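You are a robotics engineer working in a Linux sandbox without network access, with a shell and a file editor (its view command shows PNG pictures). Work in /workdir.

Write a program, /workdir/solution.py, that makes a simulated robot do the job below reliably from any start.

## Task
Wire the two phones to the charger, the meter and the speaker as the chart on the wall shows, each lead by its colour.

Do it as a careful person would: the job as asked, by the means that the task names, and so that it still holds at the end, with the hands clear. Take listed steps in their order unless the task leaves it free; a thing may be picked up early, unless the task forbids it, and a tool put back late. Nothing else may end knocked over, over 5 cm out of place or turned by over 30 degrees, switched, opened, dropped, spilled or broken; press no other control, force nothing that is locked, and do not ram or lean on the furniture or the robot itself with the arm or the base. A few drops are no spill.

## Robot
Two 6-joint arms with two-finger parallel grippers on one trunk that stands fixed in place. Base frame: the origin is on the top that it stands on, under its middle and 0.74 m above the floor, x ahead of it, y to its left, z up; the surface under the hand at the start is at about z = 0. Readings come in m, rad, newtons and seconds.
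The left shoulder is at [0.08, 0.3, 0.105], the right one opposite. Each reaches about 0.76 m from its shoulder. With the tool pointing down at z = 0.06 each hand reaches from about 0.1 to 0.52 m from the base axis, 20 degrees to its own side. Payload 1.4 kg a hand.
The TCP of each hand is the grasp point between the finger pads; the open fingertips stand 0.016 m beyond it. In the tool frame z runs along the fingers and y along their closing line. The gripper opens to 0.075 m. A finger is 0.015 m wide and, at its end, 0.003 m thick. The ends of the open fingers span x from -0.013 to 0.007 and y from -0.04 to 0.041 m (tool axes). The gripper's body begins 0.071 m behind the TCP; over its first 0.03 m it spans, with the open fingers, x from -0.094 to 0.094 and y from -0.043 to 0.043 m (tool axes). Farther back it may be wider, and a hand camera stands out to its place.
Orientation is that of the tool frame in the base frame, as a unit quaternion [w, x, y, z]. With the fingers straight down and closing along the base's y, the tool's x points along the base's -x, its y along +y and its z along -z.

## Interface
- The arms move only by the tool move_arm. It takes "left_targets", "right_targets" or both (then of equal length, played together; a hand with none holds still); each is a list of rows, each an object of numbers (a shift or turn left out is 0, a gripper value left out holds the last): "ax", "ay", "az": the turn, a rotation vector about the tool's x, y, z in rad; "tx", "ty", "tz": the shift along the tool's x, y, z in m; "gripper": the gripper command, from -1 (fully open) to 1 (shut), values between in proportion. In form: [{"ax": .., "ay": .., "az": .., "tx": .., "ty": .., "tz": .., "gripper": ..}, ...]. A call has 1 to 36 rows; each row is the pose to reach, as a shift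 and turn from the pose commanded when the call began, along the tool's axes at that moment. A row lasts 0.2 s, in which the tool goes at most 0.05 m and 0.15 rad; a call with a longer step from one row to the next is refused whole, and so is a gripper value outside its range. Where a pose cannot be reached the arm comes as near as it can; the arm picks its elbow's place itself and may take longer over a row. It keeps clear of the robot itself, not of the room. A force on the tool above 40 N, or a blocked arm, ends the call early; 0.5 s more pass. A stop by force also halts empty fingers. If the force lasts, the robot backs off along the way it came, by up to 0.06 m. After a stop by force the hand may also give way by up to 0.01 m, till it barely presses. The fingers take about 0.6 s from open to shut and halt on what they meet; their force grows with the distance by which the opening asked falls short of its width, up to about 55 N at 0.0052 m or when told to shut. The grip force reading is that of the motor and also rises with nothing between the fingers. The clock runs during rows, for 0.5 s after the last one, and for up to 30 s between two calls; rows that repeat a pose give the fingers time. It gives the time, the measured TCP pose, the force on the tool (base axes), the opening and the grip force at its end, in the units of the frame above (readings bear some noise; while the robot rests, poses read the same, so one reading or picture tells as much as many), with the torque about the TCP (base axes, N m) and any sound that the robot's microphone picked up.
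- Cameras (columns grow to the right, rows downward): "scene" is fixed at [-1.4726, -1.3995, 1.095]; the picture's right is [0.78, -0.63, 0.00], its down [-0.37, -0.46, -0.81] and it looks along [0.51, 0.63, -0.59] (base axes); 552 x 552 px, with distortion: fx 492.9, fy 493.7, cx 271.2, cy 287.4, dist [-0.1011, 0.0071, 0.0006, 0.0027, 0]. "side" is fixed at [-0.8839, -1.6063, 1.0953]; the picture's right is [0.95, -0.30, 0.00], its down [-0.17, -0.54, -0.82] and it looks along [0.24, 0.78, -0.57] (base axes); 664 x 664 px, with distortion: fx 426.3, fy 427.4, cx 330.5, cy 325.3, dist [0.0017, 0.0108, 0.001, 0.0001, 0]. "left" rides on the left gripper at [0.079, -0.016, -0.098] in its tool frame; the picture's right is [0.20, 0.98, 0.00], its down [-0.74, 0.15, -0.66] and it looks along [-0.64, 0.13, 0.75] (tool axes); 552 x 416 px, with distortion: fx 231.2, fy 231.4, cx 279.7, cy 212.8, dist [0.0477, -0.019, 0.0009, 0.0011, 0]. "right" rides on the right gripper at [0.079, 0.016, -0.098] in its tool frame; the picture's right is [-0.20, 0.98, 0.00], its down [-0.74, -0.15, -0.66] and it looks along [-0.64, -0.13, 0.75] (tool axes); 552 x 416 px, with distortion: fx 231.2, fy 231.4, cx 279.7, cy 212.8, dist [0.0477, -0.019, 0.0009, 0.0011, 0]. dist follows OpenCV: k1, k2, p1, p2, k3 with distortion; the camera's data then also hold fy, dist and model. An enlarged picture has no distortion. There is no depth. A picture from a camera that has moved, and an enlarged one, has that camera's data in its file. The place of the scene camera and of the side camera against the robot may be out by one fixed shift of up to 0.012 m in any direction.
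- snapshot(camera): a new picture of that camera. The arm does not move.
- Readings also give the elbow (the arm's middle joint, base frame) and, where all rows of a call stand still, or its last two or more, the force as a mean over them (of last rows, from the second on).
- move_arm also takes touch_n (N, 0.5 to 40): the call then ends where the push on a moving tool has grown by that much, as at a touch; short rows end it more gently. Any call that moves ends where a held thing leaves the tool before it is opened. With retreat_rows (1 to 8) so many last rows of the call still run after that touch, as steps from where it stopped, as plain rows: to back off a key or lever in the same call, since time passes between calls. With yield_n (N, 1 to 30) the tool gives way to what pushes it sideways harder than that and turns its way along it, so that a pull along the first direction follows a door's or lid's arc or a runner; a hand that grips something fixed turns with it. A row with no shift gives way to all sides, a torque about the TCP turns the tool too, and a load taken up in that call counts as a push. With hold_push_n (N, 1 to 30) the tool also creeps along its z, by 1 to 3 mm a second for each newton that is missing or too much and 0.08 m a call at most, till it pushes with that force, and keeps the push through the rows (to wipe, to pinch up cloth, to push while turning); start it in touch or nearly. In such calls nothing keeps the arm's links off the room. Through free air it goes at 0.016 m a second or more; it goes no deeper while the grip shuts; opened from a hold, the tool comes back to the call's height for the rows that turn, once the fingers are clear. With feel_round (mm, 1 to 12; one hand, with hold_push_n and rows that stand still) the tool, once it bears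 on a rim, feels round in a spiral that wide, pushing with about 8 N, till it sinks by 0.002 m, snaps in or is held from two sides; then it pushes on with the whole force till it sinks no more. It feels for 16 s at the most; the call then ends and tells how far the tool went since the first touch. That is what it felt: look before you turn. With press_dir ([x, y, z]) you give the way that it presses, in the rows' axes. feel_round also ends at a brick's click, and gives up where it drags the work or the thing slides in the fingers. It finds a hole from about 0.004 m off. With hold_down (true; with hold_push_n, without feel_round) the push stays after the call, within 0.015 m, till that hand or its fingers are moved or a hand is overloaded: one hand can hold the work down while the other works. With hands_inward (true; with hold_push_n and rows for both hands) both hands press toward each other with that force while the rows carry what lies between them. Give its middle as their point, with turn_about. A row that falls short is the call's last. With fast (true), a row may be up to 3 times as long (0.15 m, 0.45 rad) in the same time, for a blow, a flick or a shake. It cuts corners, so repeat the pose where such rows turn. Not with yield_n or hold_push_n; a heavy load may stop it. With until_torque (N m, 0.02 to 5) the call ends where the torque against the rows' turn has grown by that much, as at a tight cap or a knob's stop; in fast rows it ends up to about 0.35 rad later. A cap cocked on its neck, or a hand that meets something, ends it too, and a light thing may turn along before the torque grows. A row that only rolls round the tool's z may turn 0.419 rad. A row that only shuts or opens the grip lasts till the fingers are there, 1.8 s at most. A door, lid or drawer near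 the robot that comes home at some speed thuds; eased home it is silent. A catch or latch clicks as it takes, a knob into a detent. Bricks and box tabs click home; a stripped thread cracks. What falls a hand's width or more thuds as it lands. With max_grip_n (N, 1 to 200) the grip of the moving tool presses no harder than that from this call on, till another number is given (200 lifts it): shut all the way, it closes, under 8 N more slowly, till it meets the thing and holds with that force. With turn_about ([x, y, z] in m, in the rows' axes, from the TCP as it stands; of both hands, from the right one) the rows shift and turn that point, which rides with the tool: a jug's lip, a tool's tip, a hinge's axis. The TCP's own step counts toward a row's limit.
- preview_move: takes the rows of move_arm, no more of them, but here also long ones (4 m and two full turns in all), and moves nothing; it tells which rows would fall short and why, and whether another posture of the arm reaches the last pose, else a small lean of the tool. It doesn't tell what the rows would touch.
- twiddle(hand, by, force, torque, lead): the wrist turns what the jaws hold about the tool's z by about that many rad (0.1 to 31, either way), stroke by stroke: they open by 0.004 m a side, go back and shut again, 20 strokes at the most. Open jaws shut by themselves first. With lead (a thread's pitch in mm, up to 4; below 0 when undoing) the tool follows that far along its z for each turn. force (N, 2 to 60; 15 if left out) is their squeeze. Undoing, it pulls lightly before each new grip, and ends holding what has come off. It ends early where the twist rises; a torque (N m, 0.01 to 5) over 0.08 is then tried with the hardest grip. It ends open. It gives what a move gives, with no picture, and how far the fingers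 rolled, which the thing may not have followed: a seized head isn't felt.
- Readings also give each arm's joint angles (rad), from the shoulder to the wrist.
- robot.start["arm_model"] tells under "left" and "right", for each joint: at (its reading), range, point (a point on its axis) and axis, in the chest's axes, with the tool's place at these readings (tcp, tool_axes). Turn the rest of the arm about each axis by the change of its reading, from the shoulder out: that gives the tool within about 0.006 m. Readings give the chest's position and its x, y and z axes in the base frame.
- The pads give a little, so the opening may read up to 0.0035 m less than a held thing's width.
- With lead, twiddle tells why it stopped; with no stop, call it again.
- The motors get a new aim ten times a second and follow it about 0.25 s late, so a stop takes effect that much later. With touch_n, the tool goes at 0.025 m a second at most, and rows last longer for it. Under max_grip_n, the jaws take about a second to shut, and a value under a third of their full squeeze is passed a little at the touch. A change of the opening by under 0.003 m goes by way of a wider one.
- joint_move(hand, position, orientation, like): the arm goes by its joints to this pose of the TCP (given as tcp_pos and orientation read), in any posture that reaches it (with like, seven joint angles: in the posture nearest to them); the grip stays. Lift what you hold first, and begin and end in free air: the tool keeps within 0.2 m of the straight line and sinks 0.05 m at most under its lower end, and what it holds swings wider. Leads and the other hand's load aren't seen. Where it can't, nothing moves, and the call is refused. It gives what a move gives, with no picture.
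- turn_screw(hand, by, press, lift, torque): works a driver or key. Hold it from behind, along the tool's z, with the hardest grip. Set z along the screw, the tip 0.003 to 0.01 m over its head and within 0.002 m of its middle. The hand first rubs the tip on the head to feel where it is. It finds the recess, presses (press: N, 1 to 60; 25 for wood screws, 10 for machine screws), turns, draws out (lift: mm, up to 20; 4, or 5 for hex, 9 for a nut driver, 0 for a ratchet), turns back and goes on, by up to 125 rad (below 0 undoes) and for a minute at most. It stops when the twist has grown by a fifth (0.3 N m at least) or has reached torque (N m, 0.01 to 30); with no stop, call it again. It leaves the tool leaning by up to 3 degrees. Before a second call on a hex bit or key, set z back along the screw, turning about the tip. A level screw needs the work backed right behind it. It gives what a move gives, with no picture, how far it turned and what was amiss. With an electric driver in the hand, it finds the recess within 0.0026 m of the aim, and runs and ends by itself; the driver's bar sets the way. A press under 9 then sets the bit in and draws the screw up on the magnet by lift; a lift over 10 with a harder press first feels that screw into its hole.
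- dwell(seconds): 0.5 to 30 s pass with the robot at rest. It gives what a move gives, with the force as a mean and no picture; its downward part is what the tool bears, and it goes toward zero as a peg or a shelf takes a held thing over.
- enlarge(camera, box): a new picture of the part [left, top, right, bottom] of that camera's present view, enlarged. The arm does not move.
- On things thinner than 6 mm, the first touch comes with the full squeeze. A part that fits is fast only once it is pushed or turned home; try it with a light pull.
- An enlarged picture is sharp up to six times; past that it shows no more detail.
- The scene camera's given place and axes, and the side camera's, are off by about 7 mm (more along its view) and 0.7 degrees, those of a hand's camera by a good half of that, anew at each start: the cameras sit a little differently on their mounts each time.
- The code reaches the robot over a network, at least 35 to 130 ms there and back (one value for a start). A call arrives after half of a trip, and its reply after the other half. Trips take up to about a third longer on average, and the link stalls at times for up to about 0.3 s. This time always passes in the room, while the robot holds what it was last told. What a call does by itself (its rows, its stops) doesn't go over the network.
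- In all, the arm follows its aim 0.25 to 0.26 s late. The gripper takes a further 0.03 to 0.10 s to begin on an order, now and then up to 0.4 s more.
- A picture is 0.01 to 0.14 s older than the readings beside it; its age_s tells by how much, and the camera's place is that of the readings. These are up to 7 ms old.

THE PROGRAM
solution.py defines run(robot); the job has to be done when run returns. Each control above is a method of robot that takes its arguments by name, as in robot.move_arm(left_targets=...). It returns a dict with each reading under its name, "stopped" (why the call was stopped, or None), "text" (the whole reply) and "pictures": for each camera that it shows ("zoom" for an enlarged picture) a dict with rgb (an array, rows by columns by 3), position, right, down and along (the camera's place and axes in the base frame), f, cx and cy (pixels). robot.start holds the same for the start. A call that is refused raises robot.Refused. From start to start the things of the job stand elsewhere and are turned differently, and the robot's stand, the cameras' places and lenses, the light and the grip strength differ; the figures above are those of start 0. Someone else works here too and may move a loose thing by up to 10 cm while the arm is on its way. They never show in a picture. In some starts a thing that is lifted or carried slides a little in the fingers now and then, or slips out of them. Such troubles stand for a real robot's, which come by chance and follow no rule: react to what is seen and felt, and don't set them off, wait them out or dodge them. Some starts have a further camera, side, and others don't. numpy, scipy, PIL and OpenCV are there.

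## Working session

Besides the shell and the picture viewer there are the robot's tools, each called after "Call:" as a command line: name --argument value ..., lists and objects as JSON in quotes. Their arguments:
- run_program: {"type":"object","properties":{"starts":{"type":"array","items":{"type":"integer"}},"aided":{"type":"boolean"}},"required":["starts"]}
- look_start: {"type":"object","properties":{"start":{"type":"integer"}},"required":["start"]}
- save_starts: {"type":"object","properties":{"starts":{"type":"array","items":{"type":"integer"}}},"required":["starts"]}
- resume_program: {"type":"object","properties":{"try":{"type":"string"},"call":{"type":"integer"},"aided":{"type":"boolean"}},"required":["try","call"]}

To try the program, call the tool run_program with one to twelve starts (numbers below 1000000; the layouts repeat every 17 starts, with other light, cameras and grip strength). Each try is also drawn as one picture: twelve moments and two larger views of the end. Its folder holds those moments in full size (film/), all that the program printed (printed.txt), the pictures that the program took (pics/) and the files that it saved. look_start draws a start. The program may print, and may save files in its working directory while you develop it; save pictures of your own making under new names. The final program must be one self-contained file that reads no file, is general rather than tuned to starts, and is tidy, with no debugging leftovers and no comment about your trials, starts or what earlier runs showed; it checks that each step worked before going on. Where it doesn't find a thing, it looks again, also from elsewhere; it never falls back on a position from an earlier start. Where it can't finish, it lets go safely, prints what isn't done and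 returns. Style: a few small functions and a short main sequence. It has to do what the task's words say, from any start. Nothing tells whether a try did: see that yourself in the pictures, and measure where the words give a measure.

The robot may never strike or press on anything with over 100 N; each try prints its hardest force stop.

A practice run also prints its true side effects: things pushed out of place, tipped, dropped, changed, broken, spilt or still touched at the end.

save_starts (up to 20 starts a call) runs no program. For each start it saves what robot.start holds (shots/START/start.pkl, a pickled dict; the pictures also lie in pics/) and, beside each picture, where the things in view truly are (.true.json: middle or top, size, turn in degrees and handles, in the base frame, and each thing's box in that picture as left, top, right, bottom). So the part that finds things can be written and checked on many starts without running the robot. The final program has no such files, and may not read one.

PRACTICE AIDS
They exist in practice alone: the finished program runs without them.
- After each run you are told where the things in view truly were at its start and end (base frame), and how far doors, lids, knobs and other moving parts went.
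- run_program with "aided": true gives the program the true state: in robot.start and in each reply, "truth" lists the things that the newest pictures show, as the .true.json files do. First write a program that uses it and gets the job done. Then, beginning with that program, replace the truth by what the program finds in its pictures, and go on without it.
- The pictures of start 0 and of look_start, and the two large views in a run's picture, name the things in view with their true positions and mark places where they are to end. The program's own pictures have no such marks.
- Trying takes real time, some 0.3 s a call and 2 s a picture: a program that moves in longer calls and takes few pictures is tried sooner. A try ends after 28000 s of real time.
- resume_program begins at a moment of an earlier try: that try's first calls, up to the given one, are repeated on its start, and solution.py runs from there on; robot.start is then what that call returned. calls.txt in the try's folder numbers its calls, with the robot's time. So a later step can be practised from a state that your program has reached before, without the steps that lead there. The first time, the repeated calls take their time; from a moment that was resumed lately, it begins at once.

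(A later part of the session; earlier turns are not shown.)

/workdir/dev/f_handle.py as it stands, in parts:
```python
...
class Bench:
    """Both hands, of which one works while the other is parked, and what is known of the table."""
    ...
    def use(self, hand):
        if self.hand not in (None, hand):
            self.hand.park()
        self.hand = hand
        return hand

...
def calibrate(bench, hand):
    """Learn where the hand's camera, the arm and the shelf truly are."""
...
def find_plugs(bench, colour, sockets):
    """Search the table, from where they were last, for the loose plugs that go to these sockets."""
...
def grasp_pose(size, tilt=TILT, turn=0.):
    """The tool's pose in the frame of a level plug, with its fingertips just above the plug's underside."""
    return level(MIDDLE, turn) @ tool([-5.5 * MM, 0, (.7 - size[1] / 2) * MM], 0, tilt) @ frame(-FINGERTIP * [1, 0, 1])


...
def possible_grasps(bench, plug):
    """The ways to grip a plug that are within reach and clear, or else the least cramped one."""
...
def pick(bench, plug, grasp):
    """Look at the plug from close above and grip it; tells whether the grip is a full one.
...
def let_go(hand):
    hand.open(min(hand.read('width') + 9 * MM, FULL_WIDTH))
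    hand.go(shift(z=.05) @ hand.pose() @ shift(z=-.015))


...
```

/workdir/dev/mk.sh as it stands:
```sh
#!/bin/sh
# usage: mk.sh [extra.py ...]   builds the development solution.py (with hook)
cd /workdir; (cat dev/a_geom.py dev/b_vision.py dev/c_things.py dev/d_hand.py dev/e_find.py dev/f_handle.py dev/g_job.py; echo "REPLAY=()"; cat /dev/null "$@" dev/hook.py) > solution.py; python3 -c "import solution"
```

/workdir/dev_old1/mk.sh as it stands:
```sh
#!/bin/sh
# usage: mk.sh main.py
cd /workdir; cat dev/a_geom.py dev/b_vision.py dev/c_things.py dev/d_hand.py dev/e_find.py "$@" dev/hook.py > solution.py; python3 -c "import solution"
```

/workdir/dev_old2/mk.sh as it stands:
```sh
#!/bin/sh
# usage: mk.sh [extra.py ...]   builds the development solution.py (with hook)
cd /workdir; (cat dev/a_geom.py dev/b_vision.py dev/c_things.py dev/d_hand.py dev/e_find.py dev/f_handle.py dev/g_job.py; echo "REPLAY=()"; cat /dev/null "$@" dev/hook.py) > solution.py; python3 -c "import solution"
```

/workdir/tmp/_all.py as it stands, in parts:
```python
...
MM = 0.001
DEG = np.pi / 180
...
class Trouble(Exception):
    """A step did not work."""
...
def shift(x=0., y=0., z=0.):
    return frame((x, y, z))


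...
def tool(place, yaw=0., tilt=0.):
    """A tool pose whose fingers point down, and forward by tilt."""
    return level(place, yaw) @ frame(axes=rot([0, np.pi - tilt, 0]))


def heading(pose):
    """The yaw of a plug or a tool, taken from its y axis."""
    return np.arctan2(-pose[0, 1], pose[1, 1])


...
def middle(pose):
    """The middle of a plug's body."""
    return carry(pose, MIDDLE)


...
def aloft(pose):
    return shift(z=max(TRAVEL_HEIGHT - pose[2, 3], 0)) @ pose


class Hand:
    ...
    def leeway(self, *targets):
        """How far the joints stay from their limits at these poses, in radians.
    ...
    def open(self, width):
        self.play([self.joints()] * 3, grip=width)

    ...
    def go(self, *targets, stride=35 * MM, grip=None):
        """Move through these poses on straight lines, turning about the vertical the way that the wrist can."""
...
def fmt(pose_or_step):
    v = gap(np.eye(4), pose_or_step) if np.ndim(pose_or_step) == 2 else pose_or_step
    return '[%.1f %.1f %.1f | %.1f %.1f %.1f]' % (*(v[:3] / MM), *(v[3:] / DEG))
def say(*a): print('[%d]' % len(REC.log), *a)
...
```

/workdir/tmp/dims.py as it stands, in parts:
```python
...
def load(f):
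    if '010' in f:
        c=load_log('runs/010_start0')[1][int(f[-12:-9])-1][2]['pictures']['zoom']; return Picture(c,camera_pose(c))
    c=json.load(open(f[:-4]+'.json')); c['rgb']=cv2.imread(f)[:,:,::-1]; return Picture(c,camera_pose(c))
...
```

Call:
run_program --starts '[17,24,25,33]'

```text
start 17: the program ran to its end; ended at 76 s after 64 calls; force stops 0; side effects: ts purple lead a is still touched; ts red lead is still touched; picture: runs/017_start17/film.png
truly, at the start (base frame, m): black lead middle [0.278, 0.228, 0.002]; black plug middle [0.386, 0.232, 0.005], turned -102.0 degrees; black plug middle [0.374, 0.179, 0.005], turned -102.0 degrees; orange lead middle [0.263, 0.038, 0.002]; orange plug middle [0.35, 0.099, 0.005], turned -70.0 degrees; orange plug middle [0.367, 0.047, 0.004], turned -70.0 degrees; red lead middle [0.308, -0.079, 0.003]; red plug middle [0.396, -0.019, 0.006], turned -72.0 degrees; red plug middle [0.413, -0.07, 0.006], turned -72.0 degrees; purple lead middle [0.187, -0.07, 0.002]; purple plug middle [0.288, -0.037, 0.005], turned -86.0 degrees; purple plug middle [0.29, -0.091, 0.004], turned -86.0 degrees; blue lead middle [0.271, -0.258, 0.002]; blue plug middle [0.375, -0.25, 0.004], turned -101.0 degrees; blue plug middle [0.367, -0.303, 0.005], turned -101.0 degrees; pink phone middle [0.531, -0.263, 0.038], turned -90.0 degrees
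truly, at the end (base frame, m): black lead middle [0.278, 0.228, 0.002]; black plug middle [0.386, 0.232, 0.005], turned -102.0 degrees; black plug middle [0.374, 0.179, 0.005], turned -102.0 degrees; orange lead middle [0.263, 0.038, 0.002]; orange plug middle [0.35, 0.099, 0.005], turned -70.0 degrees; orange plug middle [0.367, 0.047, 0.004], turned -70.0 degrees; red lead middle [0.408, -0.238, 0.384]; red plug middle [0.414, -0.203, 0.384], turned -90.0 degrees; red plug middle [0.406, -0.21, 0.223], turned -105.0 degrees; purple lead middle [0.361, -0.258, 0.305]; purple plug middle [0.395, -0.245, 0.483], turned -25.0 degrees; purple plug middle [0.36, -0.241, 0.12], turned 159.0 degrees; blue lead middle [0.271, -0.258, 0.002]; blue plug middle [0.375, -0.25, 0.004], turned -101.0 degrees; blue plug middle [0.367, -0.303, 0.005], turned -101.0 degrees; test speaker middle [0.499, 0.175, 0.066], turned -90.0 degrees
14]   shelf 0 0.95 368 [-1.4 -0.7 1.2 | 0.0 0.1 -0.1]
[14] right eye [ 77.96  15.25 -89.21] shelf [448.6    1.92   0.46] 6
[19]   shelf 0 0.93 410 [17.5 -2.2 -14.1 | -0.0 -2.7 -0.2]
[21]   shelf 0 0.93 410 [0.8 0.7 4.3 | 0.0 0.2 0.1]
[23]   shelf 0 0.92 240 [-1.0 0.9 -1.6 | 0.2 0.0 -0.2]
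[25]   shelf 0 0.92 427 [0.8 2.7 -0.9 | -0.2 -0.2 0.3]
[27]   shelf 0 0.95 288 [0.4 -0.6 -0.5 | -0.1 0.0 -0.3]
[29]   shelf 0 0.93 332 [-1.0 1.6 1.5 | 0.0 -0.0 -0.1]
[29] left eye [ 75.57 -17.83 -89.86] shelf [471.28   2.38   4.57] 6
[32]   shelf 0 0.9 397 [-0.1 -0.6 1.2 | 0.3 -0.0 0.1]
[32]  spot purple 0.99 [-161.0 -92.0 4.0 | 0.0 0.0 0.0]
[33]   examine purple (16, 9) [-159.4 -92.2 2.3 | 1.3 1.8 -7.7] 0.32
[33]   examine purple (9, 16) [-162.7 -88.7 8.5 | 1.0 -1.8 4.1] 0.63
[33]   examine purple (13, 8) [-158.9 -90.1 1.2 | -2.1 0.8 3.2] 0.79
[33]   examine purple (8, 13) [-162.3 -89.4 6.2 | 17.2 2.1 2.7] 0.66
[33]  spot purple 0.98 [-163.0 -40.0 4.0 | 0.0 0.0 0.0]
[34]   examine purple (16, 9) [-162.5 -36.2 2.1 | 0.2 0.2 3.6] 0.97
[34]   examine purple (9, 16) [-163.2 -39.3 8.8 | -3.9 0.8 3.7] 0.47
[34]   examine purple (13, 8) [-163.4 -37.6 4.8 | 1.3 -0.7 3.4] 0.58
[34]   examine purple (8, 13) [-164.8 -39.7 5.4 | 3.9 1.0 3.2] 0.49
[36] a [-177.0 -48.6 159.7 | 0.2 167.8 0.3] [-0.8 -1.  -0.6]
[38]  plug [-165.3 -35.3 3.1 | 0.2 0.1 4.0] [-2.8 1.1 1.0 | 0.0 -0.1 0.4] 1.0
[40]  miss [1.6 -0.5 1.2 | 0.4 0.4 -0.3]
[41]  width 16.6 (16, 9) 11.3
[43]  firm 15.100000000000001 54.8
[46] up [-139.9 -36.0 116.9 | -24.3 137.9 8.2] [-0.2 -0.2 -1.2]
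[49] up [-139.4 -37.2 218.8 | -22.8 129.1 10.7] [ 0.2 -0.5 -0.5]
[52] up [-140.3 -38.1 298.4 | -20.3 114.0 12.3] [ 1.2 -0.7 -0.9]
[55] up [-139.9 -37.7 381.4 | -17.5 98.7 14.6] [1.5 1.6 2.2]
[58] up [-141.7 -37.0 440.9 | -15.7 88.6 16.4] [ 0.1 -0.2  0.1]
[61] up [-139.6 -38.8 500.2 | -14.5 84.1 15.9] [-1.6 -0.8 -2.1]
[64] over [-71.0 -259.2 481.0 | -49.9 79.8 50.1] [0.1 0.1 0.8]
Traceback (most recent call last):
  File "solution.py", line 1241, in run
    try: _main(REC)
         ~~~~~^^^^^
  File "solution.py", line 1188, in run
    right.go(tool((x, y, z), yaw * DEG, tilt * DEG), stride=15 * MM); watch(bench, 'down')
    ~~~~~~~~^^^^^^^^^^^^^^^^^^^^^^^^^^^^^^^^^^^^^^^^^^^^^^^^^^^^^^^^
  File "solution.py", line 562, in go
    path.append(self.reach(here, path[-1]))
                ~~~~~~~~~~^^^^^^^^^^^^^^^^
  File "solution.py", line 479, in reach
    raise Trouble('a place is out of reach')
<run_path>.Trouble: a place is out of reach

start 24: the program ran to its end; ended at 120 s after 110 calls; force stops 0; side effects: none; picture: runs/017_start24/film.png
truly, at the start (base frame, m): black lead middle [0.193, 0.275, 0.003]; black plug middle [0.301, 0.287, 0.005], turned -99.0 degrees; black plug middle [0.293, 0.233, 0.006], turned -98.0 degrees; orange lead middle [0.299, 0.226, 0.002]; orange plug middle [0.404, 0.235, 0.005], turned -100.0 degrees; orange plug middle [0.394, 0.182, 0.004], turned -100.0 degrees; red lead middle [0.283, 0.055, 0.003]; red plug middle [0.365, 0.121, 0.006], turned -68.0 degrees; red plug middle [0.39, 0.072, 0.006], turned -67.0 degrees; purple lead middle [0.26, 0.03, 0.003]; purple plug middle [0.362, 0.013, 0.005], turned -112.0 degrees; purple plug middle [0.342, -0.037, 0.004], turned -111.0 degrees; blue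 lead middle [0.285, -0.111, 0.002]; blue plug middle [0.387, -0.089, 0.004], turned -93.0 degrees; blue plug middle [0.385, -0.143, 0.005], turned -93.0 degrees; test speaker middle [0.499, 0.325, 0.066], turned -90.0 degrees
truly, at the end (base frame, m): black lead middle [0.193, 0.275, 0.003]; black plug middle [0.301, 0.287, 0.005], turned -99.0 degrees; black plug middle [0.293, 0.233, 0.006], turned -98.0 degrees; orange lead middle [0.299, 0.226, 0.002]; orange plug middle [0.404, 0.235, 0.005], turned -100.0 degrees; orange plug middle [0.394, 0.182, 0.004], turned -100.0 degrees; red lead middle [0.31, 0.023, 0.002]; red plug middle [0.369, 0.115, 0.006], turned -43.0 degrees; red plug middle [0.4, 0.072, 0.006], turned -47.0 degrees; purple lead middle [0.324, -0.021, 0.014]; purple plug middle [0.452, -0.036, 0.046], turned -90.0 degrees; purple plug middle [0.348, -0.115, 0.005], turned -129.0 degrees; blue lead middle [0.285, -0.111, 0.002]; blue plug middle [0.387, -0.089, 0.004], turned -93.0 degrees; blue plug middle [0.385, -0.143, 0.005], turned -93.0 degrees; orange swivel cap middle [0.26, -0.326, 0.007], turned -90.0 degrees
[34]   examine purple (16, 9) [-89.8 -141.3 4.3 | 1.3 3.1 -21.3] 0.99
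[34]   examine purple (9, 16) [-96.4 -142.7 9.9 | -9.2 -2.2 -25.1] 0.4
[34]   examine purple (13, 8) [-90.3 -143.0 4.8 | 0.9 0.1 -22.0] 0.6
[34]   examine purple (8, 13) [-91.3 -138.2 5.6 | -0.6 4.7 -20.3] 0.56
[36] a [-170.6 -200.3 144.2 | 0.2 168.0 0.5] [-0.5 -0.4 -0.1]
[38]  plug [-91.2 -139.6 4.6 | 0.9 3.1 -21.8] [-2.0 1.1 0.1 | -0.5 -0.0 -0.5] 1.0
[40]  miss [1.4 -1.0 2.6 | 0.1 0.2 -0.6]
[41]  width 15.2 (16, 9) 8.9
[43]  firm 14.8 56.1
[46] up [-140.6 -135.8 119.3 | -24.5 138.2 8.6] [0.3 1.6 0. ]
[49] up [-139.3 -137.4 216.9 | -22.7 128.9 10.6] [ 0.  -0.3 -1.9]
[52] up [-139.8 -136.0 302.1 | -20.3 114.0 12.7] [1.6 0.5 1.5]
[55] up [-140.9 -137.8 377.2 | -17.3 98.8 14.7] [0.  0.3 0. ]
[58] up [-141.6 -137.2 438.0 | -15.9 88.9 15.7] [-0.9 -3.1 -2.1]
[61] up [-140.2 -138.5 505.4 | -14.5 84.0 16.3] [-1.4 -0.4 -0.8]
[64] over [-99.3 -246.9 478.3 | -58.2 75.7 58.0] [-0.2  0.7 -0.2]
[67] down [-98.6 -251.5 410.1 | -64.3 83.9 54.0] [ 0.1  1.4 -1.2]
[70] down [-119.9 -190.7 353.2 | -75.0 88.9 52.3] [-0.1  0.2  0.6]
[73] down [-149.7 -129.9 270.5 | -84.5 100.7 43.9] [-0.7 -0.8  0.2]
[76] down [-179.6 -91.2 151.8 | -82.5 118.2 30.5] [ 0.5 -1.5 -0.5]
[79] down [-132.4 -159.4 79.3 | -37.0 135.9 13.4] [-0.1 -0.3  0.2]
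[82] down [-52.0 -184.3 48.3 | -0.1 140.0 0.3] [-1.   0.  -0.9]
[84]  held [1.8 -0.6 -1.6 | -0.1 1.9 0.3] 0.75
[86]   shelf 0 0.9 176 [0.3 0.5 0.4 | -0.1 -0.1 -0.2]
[88]   shelf 0 0.89 179 [-0.2 0.4 -0.4 | -0.2 -0.1 -0.2]
[88]  aim [-0.1 -2.9 5.8 | 0.4 -0.7 -0.3]
[90]   shelf 0 0.9 171 [-0.0 0.3 -0.4 | -0.2 0.0 -0.2]
[90]  aim [0.9 0.8 -1.0 | -0.2 -0.1 0.1]
[92]   shelf 0 0.9 173 [-0.3 0.4 -0.3 | -0.2 0.0 -0.2]
[92]  aim [-0.5 0.6 0.5 | 0.1 0.3 0.1]
[94]   shelf 0 0.89 172 [-0.1 0.5 -0.4 | -0.2 -0.0 -0.2]
[94]   push 0 [0.4 0.2 0.5 | 0.0 0.0 0.0] [-2.  -0.7 -0.4] 
[96]   shelf 0 0.88 174 [0.2 0.6 -0.7 | -0.3 0.2 -0.3]
[96]   push 2 [2.0 0.4 0.6 | 0.0 0.0 0.0] [-2.3  0.1  0.9] 
[98]   shelf 0 0.88 178 [1.0 0.5 -0.9 | -0.2 0.1 -0.4]
[98]   push 4.5 [3.0 0.4 0.6 | 0.0 0.0 0.0] [-3.8  0.4 -0.3] 
[100]   shelf 0 0.9 176 [1.5 0.9 -0.9 | -0.3 0.3 -0.5]
[100]   push 7 [4.3 0.4 0.6 | 0.0 0.0 0.0] [-7.9 -0.4 -0.2] 
  ![101] heard: snap
[102]   shelf 0 0.87 181 [2.2 1.1 -1.3 | -0.3 0.4 -0.6]
[102]   push 10 [9.3 0.4 1.4 | 0.0 0.0 0.0] [-11.7  -2.6  -0.8] snap
[103] SEATED meter OUT
[107]   shelf 0 0.91 276 [0.1 -0.1 0.4 | -0.1 -0.1 0.1]
[110]   shelf 0 0.93 362 [0.1 -0.3 0.4 | 0.2 -0.4 -0.7]

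start 25: the program ran to its end; ended at 127 s after 108 calls; force stops 0; side effects: none; picture: runs/017_start25/film.png
truly, at the start (base frame, m): black lead middle [0.283, 0.241, 0.002]; black plug middle [0.388, 0.266, 0.005], turned -91.0 degrees; black plug middle [0.387, 0.212, 0.005], turned -91.0 degrees; orange lead middle [0.271, 0.151, 0.002]; orange plug middle [0.376, 0.166, 0.005], turned -97.0 degrees; orange plug middle [0.369, 0.112, 0.004], turned -97.0 degrees; red lead middle [0.291, -0.025, 0.003]; purple lead middle [0.286, -0.079, 0.003]; purple plug middle [0.389, -0.099, 0.005], turned -108.0 degrees; purple plug middle [0.369, -0.138, 0.004], turned -112.0 degrees; blue lead middle [0.325, -0.278, 0.002]; blue plug middle [0.421, -0.237, 0.004], turned -82.0 degrees; blue plug middle [0.43, -0.291, 0.005], turned -82.0 degrees; test speaker middle [0.499, 0.225, 0.066], turned -90.0 degrees; red swivel cap middle [0.308, -0.33, 0.007], turned -90.0 degrees; guide disc middle [0.46, -0.385, 0.009], turned -90.0 degrees
truly, at the end (base frame, m): black lead middle [0.283, 0.241, 0.002]; black plug middle [0.388, 0.266, 0.005], turned -91.0 degrees; black plug middle [0.387, 0.212, 0.005], turned -91.0 degrees; orange lead middle [0.271, 0.151, 0.002]; orange plug middle [0.376, 0.166, 0.005], turned -97.0 degrees; orange plug middle [0.369, 0.112, 0.004], turned -97.0 degrees; red lead middle [0.308, -0.089, 0.004]; red plug middle [0.358, -0.007, 0.006], turned 164.0 degrees; red plug middle [0.383, -0.025, 0.006], turned 119.0 degrees; purple lead middle [0.333, -0.134, 0.013]; purple plug middle [0.451, -0.136, 0.046], turned -90.0 degrees; purple plug middle [0.396, -0.2, 0.004], turned -104.0 degrees; blue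 lead middle [0.325, -0.278, 0.002]; blue plug middle [0.421, -0.237, 0.004], turned -82.0 degrees; blue plug middle [0.43, -0.291, 0.005], turned -82.0 degrees; orange swivel cap middle [0.26, -0.426, 0.007], turned -90.0 degrees
-3.0 -1.0 -19.0] 0.48
[33]  spot purple 0.98 [-81.8 -192.4 4.0 | 0.0 0.0 -20.0]
[34]   examine purple (16, 9) [-81.8 -190.9 6.5 | 0.3 -4.7 -21.8] 0.49
[34]   examine purple (9, 16) [-85.6 -188.5 5.9 | 1.2 2.7 -12.3] 0.46
[34]   examine purple (13, 8) [-82.3 -192.5 3.8 | 0.7 0.6 -22.2] 0.97
[34]   examine purple (8, 13) [-86.5 -187.4 6.1 | 2.0 -0.4 -10.0] 0.41
[36] a [-222.6 -97.4 173.9 | 0.1 157.9 0.4] [-0.2 -1.2 -0.8]
[38]  plug [-64.2 -152.7 2.8 | 0.0 0.6 -18.3] [-1.4 -0.8 -1.3 | 0.2 0.2 -0.0] 1.0
[40]  miss [1.4 -0.1 2.0 | -0.0 0.3 -0.4]
[41]  width 14.8 (16, 9) 13.0
[43]  firm 14.9 48.2
[46] up [-139.6 -145.8 117.9 | -24.9 138.4 8.7] [-0.4  0.3 -1.2]
[49] up [-138.4 -150.7 220.2 | -22.3 128.9 10.7] [ 0.3 -0.4 -0.6]
[52] up [-142.0 -148.0 299.1 | -20.1 113.8 12.9] [ 0.4  0.1 -1.2]
[55] up [-141.4 -147.0 378.6 | -17.6 98.8 14.3] [ 1.1 -0.4  0.8]
[58] up [-141.6 -148.6 440.4 | -15.6 88.8 15.9] [0.5 0.7 1.1]
[61] up [-140.9 -149.0 500.5 | -14.8 84.0 16.2] [-1.3  0.3 -1. ]
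[64] over [-92.6 -252.6 479.9 | -55.2 77.6 56.6] [-1.   1.5 -1.1]
[67] down [-29.6 -263.5 470.6 | -77.1 57.5 24.7] [-0.5 -0.5  0.4]
[70] down [-115.5 -192.1 345.1 | -74.9 89.7 53.0] [ 0.4 -1.1  1.2]
[73] down [-151.0 -129.4 271.3 | -84.5 100.5 44.2] [ 0.2 -0.8  0.9]
[76] down [-179.7 -91.7 148.1 | -83.0 118.1 29.7] [-0.2 -0.1  0.1]
[79] down [-130.4 -157.8 80.8 | -36.4 136.1 13.4] [0.3 0.6 0.3]
[82] down [-52.6 -187.3 48.2 | -0.9 140.2 -0.2] [-0.8  1.1 -1.5]
[84]  held [0.5 -0.3 -3.4 | -0.4 -0.5 0.5] 0.87
[86]   shelf 0 0.89 177 [-1.2 0.5 -1.5 | -0.5 -0.1 -0.0]
[88]   shelf 0 0.86 178 [-1.2 0.4 -1.3 | -0.3 0.0 -0.0]
[88]  aim [-1.2 -0.2 -0.8 | 0.0 0.5 -0.1]
[90]   shelf 0 0.88 177 [-1.0 0.4 -1.1 | -0.3 0.1 -0.1]
[90]  aim [-0.2 0.0 0.3 | -0.2 -0.3 -0.0]
[92]   shelf 0 0.87 178 [-0.9 0.1 -1.4 | -0.3 0.0 -0.1]
[92]   push 0 [0.2 0.2 0.7 | 0.0 0.0 0.0] [-1.9  0.9  0.4] 
[94]   shelf 0 0.88 172 [-0.6 -0.1 -1.2 | -0.2 0.1 -0.1]
[94]   push 2 [1.8 0.3 0.6 | 0.0 0.0 0.0] [-1.  -0.6 -0.8] 
[96]   shelf 0 0.87 173 [-0.0 -0.5 -1.3 | -0.3 0.2 -0.5]
[96]   push 4.5 [3.7 0.5 0.6 | 0.0 0.0 0.0] [-5.7 -0.2 -0.4] 
[98]   shelf 0 0.84 179 [0.8 -0.9 -1.7 | -0.1 0.3 -0.7]
[98]   push 7 [5.3 0.5 0.6 | 0.0 0.0 0.0] [-9.9 -0.2  0.7] 
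  ![99] heard: snap
[100]   shelf 0 0.87 182 [1.1 -1.4 -1.7 | -0.1 0.4 -0.8]
[100]   push 10 [9.4 0.6 0.6 | 0.0 0.0 0.0] [-12.8  -1.3   0.7] snap
[101] SEATED meter OUT
[105]   shelf 0 0.87 297 [-2.3 0.9 0.1 | -0.4 -0.7 0.2]
[108]   shelf 0 0.94 393 [0.4 1.1 1.0 | -0.5 -0.1 -0.4]

start 33: the program ran to its end; ended at 128 s after 113 calls; force stops 0; side effects: none; picture: runs/017_start33/film.png
truly, at the start (base frame, m): black lead middle [0.305, 0.296, 0.002]; black plug middle [0.407, 0.261, 0.005], turned -124.0 degrees; black plug middle [0.377, 0.216, 0.005], turned -124.0 degrees; orange lead middle [0.267, 0.128, 0.002]; orange plug middle [0.373, 0.131, 0.005], turned -103.0 degrees; orange plug middle [0.36, 0.079, 0.004], turned -103.0 degrees; red lead middle [0.255, -0.077, 0.003]; purple lead middle [0.317, -0.104, 0.003]; purple plug middle [0.412, -0.06, 0.005], turned -81.0 degrees; purple plug middle [0.421, -0.113, 0.004], turned -81.0 degrees; blue lead middle [0.275, -0.286, 0.002]; blue plug middle [0.366, -0.243, 0.004], turned -72.0 degrees; blue plug middle [0.384, -0.294, 0.005], turned -72.0 degrees; test speaker middle [0.499, 0.225, 0.066], turned -90.0 degrees; red swivel cap middle [0.308, -0.33, 0.007], turned -90.0 degrees; guide disc middle [0.46, -0.385, 0.009], turned -90.0 degrees
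truly, at the end (base frame, m): black lead middle [0.305, 0.296, 0.002]; black plug middle [0.407, 0.261, 0.005], turned -124.0 degrees; black plug middle [0.377, 0.216, 0.005], turned -124.0 degrees; orange lead middle [0.267, 0.128, 0.002]; orange plug middle [0.373, 0.131, 0.005], turned -103.0 degrees; orange plug middle [0.36, 0.079, 0.004], turned -103.0 degrees; red lead middle [0.269, -0.08, 0.004]; red plug middle [0.303, 0.021, 0.006], turned 168.0 degrees; red plug middle [0.315, -0.004, 0.006], turned 136.0 degrees; purple lead middle [0.329, -0.141, 0.013]; purple plug middle [0.451, -0.136, 0.046], turned -90.0 degrees; purple plug middle [0.389, -0.21, 0.004], turned -107.0 degrees; blue lead middle [0.275, -0.286, 0.002]; blue plug middle [0.366, -0.243, 0.004], turned -72.0 degrees; blue plug middle [0.384, -0.294, 0.005], turned -72.0 degrees; test speaker middle [0.499, 0.225, 0.066], turned -90.0 degrees
  examine purple (8, 13) [-30.0 -156.9 6.2 | -0.2 2.4 15.3] 0.4
[36] a [-178.9 -93.6 161.0 | 0.0 167.7 -0.0] [ 0.1 -1.1 -1.4]
[38]  plug [-39.4 -108.2 2.4 | -0.3 0.2 8.8] [-1.5 -0.5 -1.1 | 0.1 -0.4 0.2] 1.0
[40]  miss [3.1 -0.2 2.2 | 0.1 0.2 -0.0]
[41]  width 15.299999999999999 (16, 9) 14.6
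[43]  firm 14.7 52.5
[46] up [-140.9 -112.0 117.7 | -24.2 138.4 8.5] [2.2 2.1 1. ]
[49] up [-139.7 -108.3 219.2 | -22.8 128.8 10.5] [-0.8 -1.4 -1.7]
[52] up [-139.9 -110.3 298.3 | -20.0 113.9 12.8] [ 0.1  0.6 -0.7]
[55] up [-139.3 -108.6 380.4 | -17.5 98.9 14.4] [1.  1.2 0.6]
[58] up [-142.4 -108.1 443.2 | -15.9 88.5 16.0] [0.  1.1 2.2]
[61] up [-140.6 -111.2 498.6 | -14.8 84.0 16.3] [-0.2 -0.4 -0.3]
[64] over [-97.0 -251.8 481.2 | -56.1 76.9 56.9] [-0.4  0.5 -0.3]
[67] down [-58.4 -256.9 427.8 | -70.9 72.2 41.3] [ 0.2 -1.2  0.6]
[70] down [-120.0 -190.6 349.4 | -75.2 89.2 52.2] [-0.1 -1.   0.5]
[73] down [-150.6 -130.6 268.7 | -84.4 100.7 44.0] [0.4 0.7 0.9]
[76] down [-178.6 -90.1 152.9 | -82.8 117.9 30.3] [-0.6 -0.9 -0.4]
[79] down [-130.9 -159.5 79.5 | -36.8 135.9 12.9] [-0.2 -1.   0.4]
[82] down [-49.7 -186.8 49.6 | -0.3 140.1 -0.1] [-0.5  0.8 -0.1]
[84]  held [-1.3 -0.3 -1.3 | -0.3 -0.6 0.5] 0.89
[86]   shelf 0 0.84 167 [-1.2 0.6 -0.8 | -0.4 0.1 -0.3]
[88]   shelf 0 0.84 172 [-0.9 0.5 -0.8 | -0.4 0.2 -0.2]
[88]  aim [-0.1 2.4 0.3 | 0.1 -0.1 0.3]
[90]   shelf 0 0.85 168 [-1.2 0.2 -0.7 | -0.4 0.0 -0.2]
[90]  aim [0.9 -0.7 0.6 | 0.3 0.1 -0.4]
[92]   shelf 0 0.84 170 [-1.0 0.4 -0.7 | -0.3 0.1 -0.1]
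[92]  aim [-0.1 1.3 0.2 | -0.2 -0.1 0.2]
[94]   shelf 0 0.86 168 [-0.8 0.2 -0.8 | -0.4 0.0 -0.2]
[94]  aim [-0.3 -0.1 -1.2 | -0.1 0.1 0.1]
[96]   shelf 0 0.85 170 [-1.2 0.2 -0.9 | -0.3 0.1 -0.2]
[96]  aim [-0.1 -1.6 1.2 | 0.1 -0.1 -0.4]
[98]   shelf 0 0.84 168 [-0.9 0.1 -0.8 | -0.3 0.1 -0.1]
[98]   push 0 [0.0 -1.4 1.0 | 0.0 0.0 0.0] [-0.4  0.3 -0.1] 
[100]   shelf 0 0.83 169 [-0.5 0.2 -0.8 | -0.4 0.1 -0.4]
[100]   push 2 [1.2 -0.4 0.5 | 0.0 0.0 0.0] [-2.2  0.  -0.4] 
[102]   shelf 0 0.85 172 [0.2 0.1 -0.9 | -0.5 0.2 -0.3]
[102]   push 4.5 [2.5 -0.0 0.6 | 0.0 0.0 0.0] [-4.4  0.3 -0.7] 
[104]   shelf 0 0.86 173 [0.7 0.2 -0.9 | -0.5 0.4 -0.5]
[104]   push 7 [4.2 0.2 0.5 | 0.0 0.0 0.0] [-6.9  1.   1.4] 
  ![105] heard: snap
[106]   shelf 0 0.8 184 [1.3 0.7 -1.3 | -0.4 0.5 -0.5]
[106]   push 10 [9.1 0.5 2.6 | 0.0 0.0 0.0] [-10.7  -0.3  -0.4] snap
[107] SEATED meter OUT
[111]   shelf 0 0.86 298 [0.9 0.7 0.3 | -0.3 -0.4 0.3]
[113]   shelf 0 0.88 469 [3.7 -0.1 4.4 | 0.5 -0.6 0.0]
```

```bash
cd /workdir && ls runs/017_start17 runs/017_start25 && cat tmp/mm.py && python3 tmp/mm.py tmp/a.png 5 276 runs/017_start17/d*S.jpg runs/017_start25/d*S.jpg
```

```text
runs/017_start17:
calls.txt
d032_over.jpg
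d033_examine.jpg
d034_examine.jpg
d035_aL.jpg
d036_aS.jpg
d038_plug.jpg
d042_shut.jpg
d045_upL.jpg
d046_upS.jpg
d048_upL.jpg
d049_upS.jpg
d051_upL.jpg
d052_upS.jpg
d054_upL.jpg
d055_upS.jpg
d057_upL.jpg
d058_upS.jpg
d060_upL.jpg
d061_upS.jpg
d063_overL.jpg
d064_overS.jpg
film
film.png
log.pkl
pics
printed.txt
solution.py

runs/017_start25:
calls.txt
d032_over.jpg
d033_examine.jpg
d034_examine.jpg
d035_aL.jpg
d036_aS.jpg
d038_plug.jpg
d042_shut.jpg
d045_upL.jpg
d046_upS.jpg
d048_upL.jpg
d049_upS.jpg
d051_upL.jpg
d052_upS.jpg
d054_upL.jpg
d055_upS.jpg
d057_upL.jpg
d058_upS.jpg
d060_upL.jpg
d061_upS.jpg
d063_overL.jpg
d064_overS.jpg
d066_downL.jpg
d067_downS.jpg
d069_downL.jpg
d070_downS.jpg
d072_downL.jpg
d073_downS.jpg
d075_downL.jpg
d076_downS.jpg
d078_downL.jpg
d079_downS.jpg
d081_downL.jpg
d082_downS.jpg
d084_held.jpg
d105_over.jpg
d108_over.jpg
film
film.png
log.pkl
pics
printed.txt
solution.py
import sys,cv2,numpy as np,json,os
# usage: mm.py out cols cell files...   (hand pictures are turned upright)
out=sys.argv[1]; cols=int(sys.argv[2]); cell=int(sys.argv[3]); fs=sys.argv[4:]
ims=[]
for f in fs:
    im=cv2.imread(f)
    j=f[:-4]+'.json'
    if os.path.exists(j):
        c=json.load(open(j))
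        if 'down' in c and c['down'][2]>0: im=np.rot90(im,2)
    s=cell/max(im.shape[:2])
    im=cv2.resize(im,None,fx=s,fy=s,interpolation=cv2.INTER_AREA if s<1 else cv2.INTER_CUBIC)
    im=np.ascontiguousarray(im)
    p=f.split('/')
    cv2.putText(im,(p[1][:3]+' ' if p[0]=='runs' else '')+p[-1][:-4],(4,14),0,0.45,(0,255,255),1)
    ims.append(im)
rows=[]
for i in range(0,len(ims),cols):
    g=ims[i:i+cols]; h=max(x.shape[0] for x in g)
    r=np.zeros((h,cell*cols,3),np.uint8)
    for k,x in enumerate(g): r[:x.shape[0],k*cell:k*cell+x.shape[1]]=x
    rows.append(r)
cv2.imwrite(out,np.vstack(rows))
```

View /workdir/tmp/a.png

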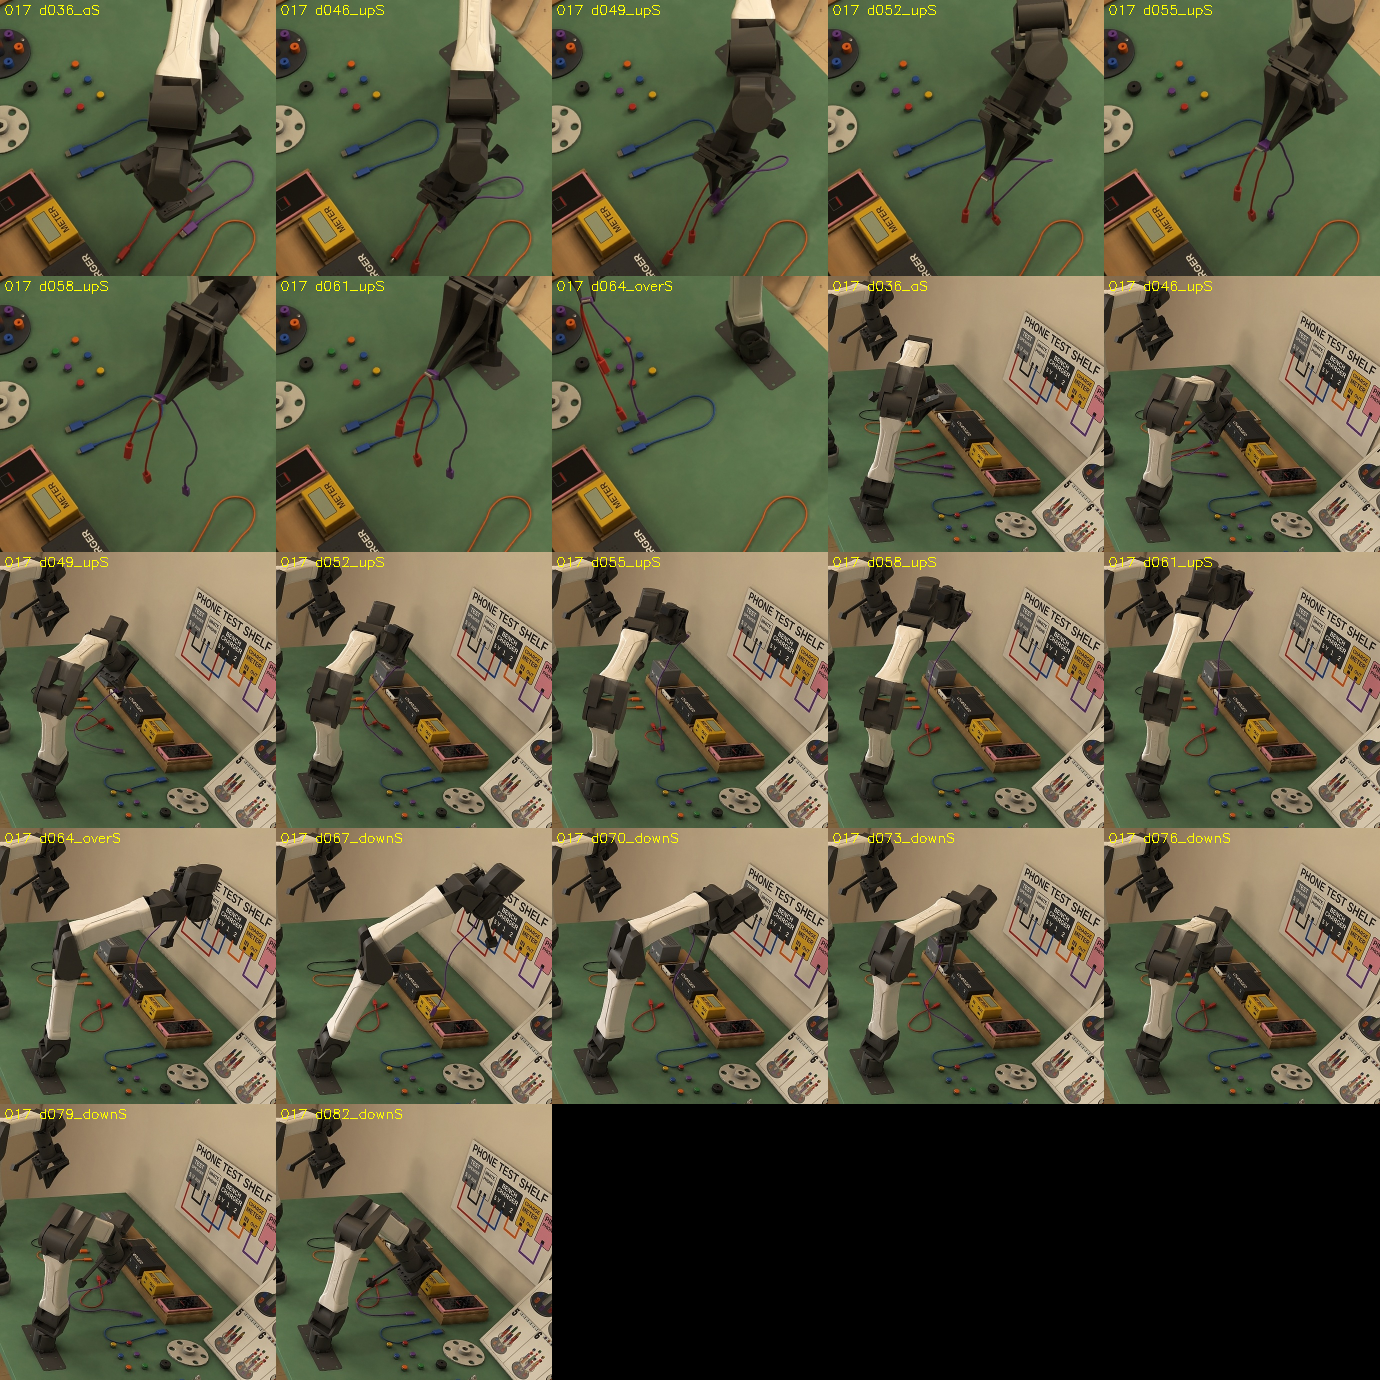

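```bash
cd /workdir && python3 tmp/mm.py tmp/a.png 3 460 runs/017_start24/d1*over.jpg runs/017_start17/d038_plug.jpg runs/017_start25/d1*over.jpg runs/017_start17/d042_shut.jpg runs/017_start33/d1*over.jpg runs/017_start17/d060_upL.jpg
```

```text
(no output)
```

View /workdir/tmp/a.png

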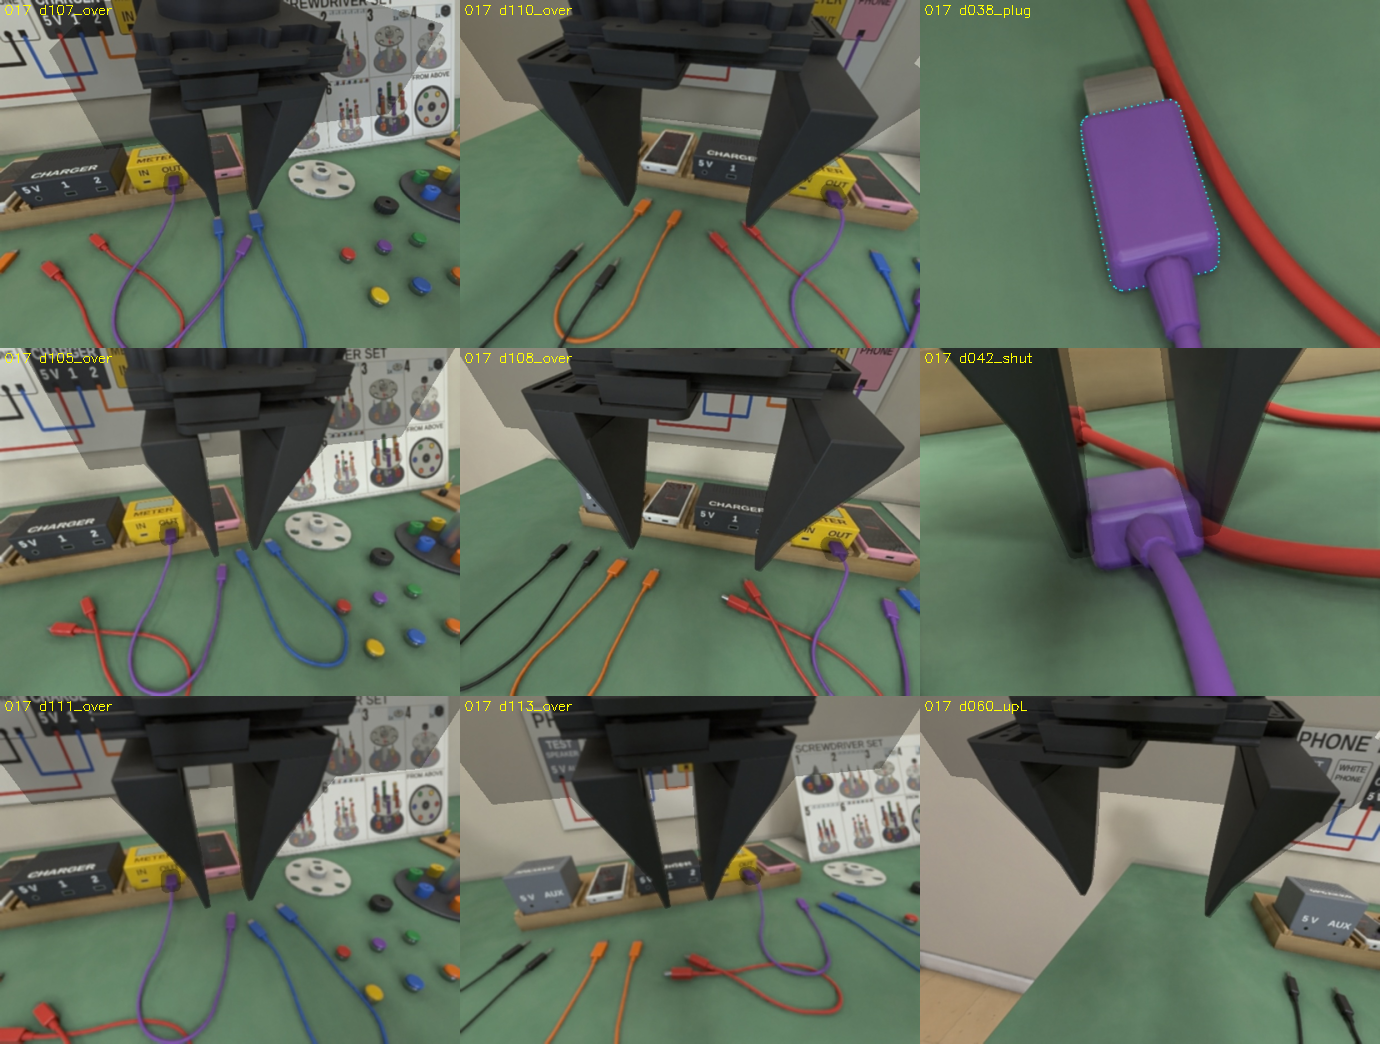

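```bash
cd /workdir
cat > dev/x8.py <<'E'
def high_pose(hand, place, extra):
    away = np.array(place[:2]) + hand.errors[18:20] - hand.points[0, :2]
    for more, tilt in product((extra, extra / 2, 0), range(40, 125, 5)):
        pose = tool(place, np.arctan2(away[1], away[0]) + more, tilt * DEG)
        if hand.leeway(pose) > .1: return pose
    raise Trouble('high')
def run(robot):
    bench = Bench(robot)
    for hand in bench.hands: calibrate(bench, hand)
    right, left = bench.hands
    y0 = right.errors[19]
    for colour, hand, names, ya, yb in (('black', left, ['speaker AUX', 'white phone jack'], .21, .30), ('purple', right, ['meter OUT', 'pink phone USB'], -.06, -.15)):
        bench.places.update(dict.fromkeys(names, np.array([-.13, (ya + yb) / 2 - y0, 0])))
        for trial, (fav, extra) in enumerate(((1, 30), (0, 0), (1, 0), (0, 20))):
          try:
            bench.use(hand)
            plugs = find_plugs(bench, colour, names)
            say('PLUGS', [(p.size, fmt(p.pose)) for p in plugs.values()])
            S, A = (np.array([ya, yb]) if fav else np.array([yb, ya])) - y0
            s = np.sign(A - S)
            plug = plugs[names[int(s > 0)]]
            grasp = [g for g in possible_grasps(bench, plug) if g.hand is hand][0]
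            pick(bench, plug, grasp)
            x, y = middle(plug.pose)[:2]
            turn = -s * extra * DEG
            hand.go(aloft(hand.pose()), *[high_pose(hand, (-.14, y, z), 0) for z in (.22, .34, .46)], stride=25 * MM)
            way = [(-.1, A, .46), (-.1, A, .46), (-.1, A, .38), (-.14, A - s * .11, .27), (-.18, A - s * .16, .15)]
            poses = [high_pose(hand, p, turn) for p in way]
            say('WAY', colour, fav, extra, 'A', round(A * 1000), 'S', round(S * 1000), [(round(heading(p) / DEG), round(np.arccos(-p[2, 2]) / DEG)) for p in poses])
            hand.go(poses[0], stride=20 * MM); robot.dwell(seconds=1)
            hand.go(*poses[2:], shift(-.06, S, .045) @ grasp_pose(plug.size, grasp.tilt, grasp.turn), stride=15 * MM)
            hand.go(shift(-.06, S, .006) @ grasp_pose(plug.size, grasp.tilt, grasp.turn), stride=10 * MM)
            let_go(hand)
            bench.places.update(dict.fromkeys(names, np.array([-.11, (A + S) / 2, 0])))
          except (Trouble, IndexError) as t:
            say('TROUBLE', t); let_go(hand)
        try:
            plugs = find_plugs(bench, colour, names)
            say('PLUGS', [(p.size, fmt(p.pose)) for p in plugs.values()])
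        except Trouble as t: say('TROUBLE', t)
    for i in range(40): print('.' * 60)
E
sh dev/mk.sh dev/x8.py; python3 - <<'E'
import json,glob
for s in range(17):
    t=json.load(open(glob.glob(f'/workdir/shots/{s}/pics/*scene.true.json')[0]))
    t=t if isinstance(t,list) else t.get('things',t)
    print(s,[(x['name'],[round(v,3) for v in x['middle'][:2]]) for x in t if 'lead' in x['name'] or 'speaker' in x['name']])
E
```

```text
Traceback (most recent call last):
  File "<stdin>", line 5, in <module>
KeyError: 'middle'
```

```bash
cd /workdir && cat tmp/lay.py | head -30; python3 tmp/lay.py | head -40
```

```text
import json,glob,numpy as np,cv2
COL={'black':(30,30,30),'orange':(0,128,255),'red':(0,0,220),'purple':(200,50,160),'blue':(230,80,30)}
ims=[]
for s in range(17):
    things={}
    for f in glob.glob(f'shots/{s}/pics/*.true.json'):
        for t in json.load(open(f))['things']: things[(t['name'],tuple(t['centre']))]=t
    ref={'test speaker':(.035,.175),'charge meter':(.03,-.166),'pink phone':(.067,-.263),'guide disc':(-.004,-.435),'bench charger':(.045,-.04)}
    o=[np.array(t['centre'][:2])-ref[t['name']] for t in things.values() if t['name'] in ref and t['name']!='guide disc'][0]
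    im=np.full((230,460,3),200,np.uint8)
    P=lambda p:(int(200-(p[1]-o[1])*620),int(15-(p[0]-o[0])*620))
    cv2.line(im,P(o+[0,.228]),P(o+[0,-.307]),(60,120,160),3)
    for y,c in ((195,'red'),(155,'black'),(97,'black'),(70,'blue'),(2,'red'),(-40,'blue'),(-82,'orange'),(-146,'orange'),(-186,'purple'),(-263,'purple')): cv2.circle(im,P(o+[0,y/1000]),4,COL[c],-1)
    for t in things.values():
        c=t['name'].split()[0]
        if t['name'].endswith('lead'): cv2.polylines(im,[np.array([P(p) for p in t['corners']])],True,COL[c],1)
        elif t['name'].endswith('plug'): cv2.circle(im,P(t['centre']),5,COL[c],-1)
        elif 'cap' in t['name'] or 'knob' in t['name']: cv2.circle(im,P(t['centre']),4,(0,150,0),1)
    cv2.line(im,P([0.1,0]),P([.5,0]),(255,255,255),1)
    cv2.putText(im,'%d x0 %.3f y0 %.3f'%(s,*o),(4,222),0,.5,(0,0,0),1); cv2.rectangle(im,(0,0),(459,229),(0,0,0),1); ims.append(im)
ims.append(ims[0]*0)
cv2.imwrite('tmp/a.png',np.vstack([np.hstack(ims[i:i+3]) for i in range(0,18,3)]))
```

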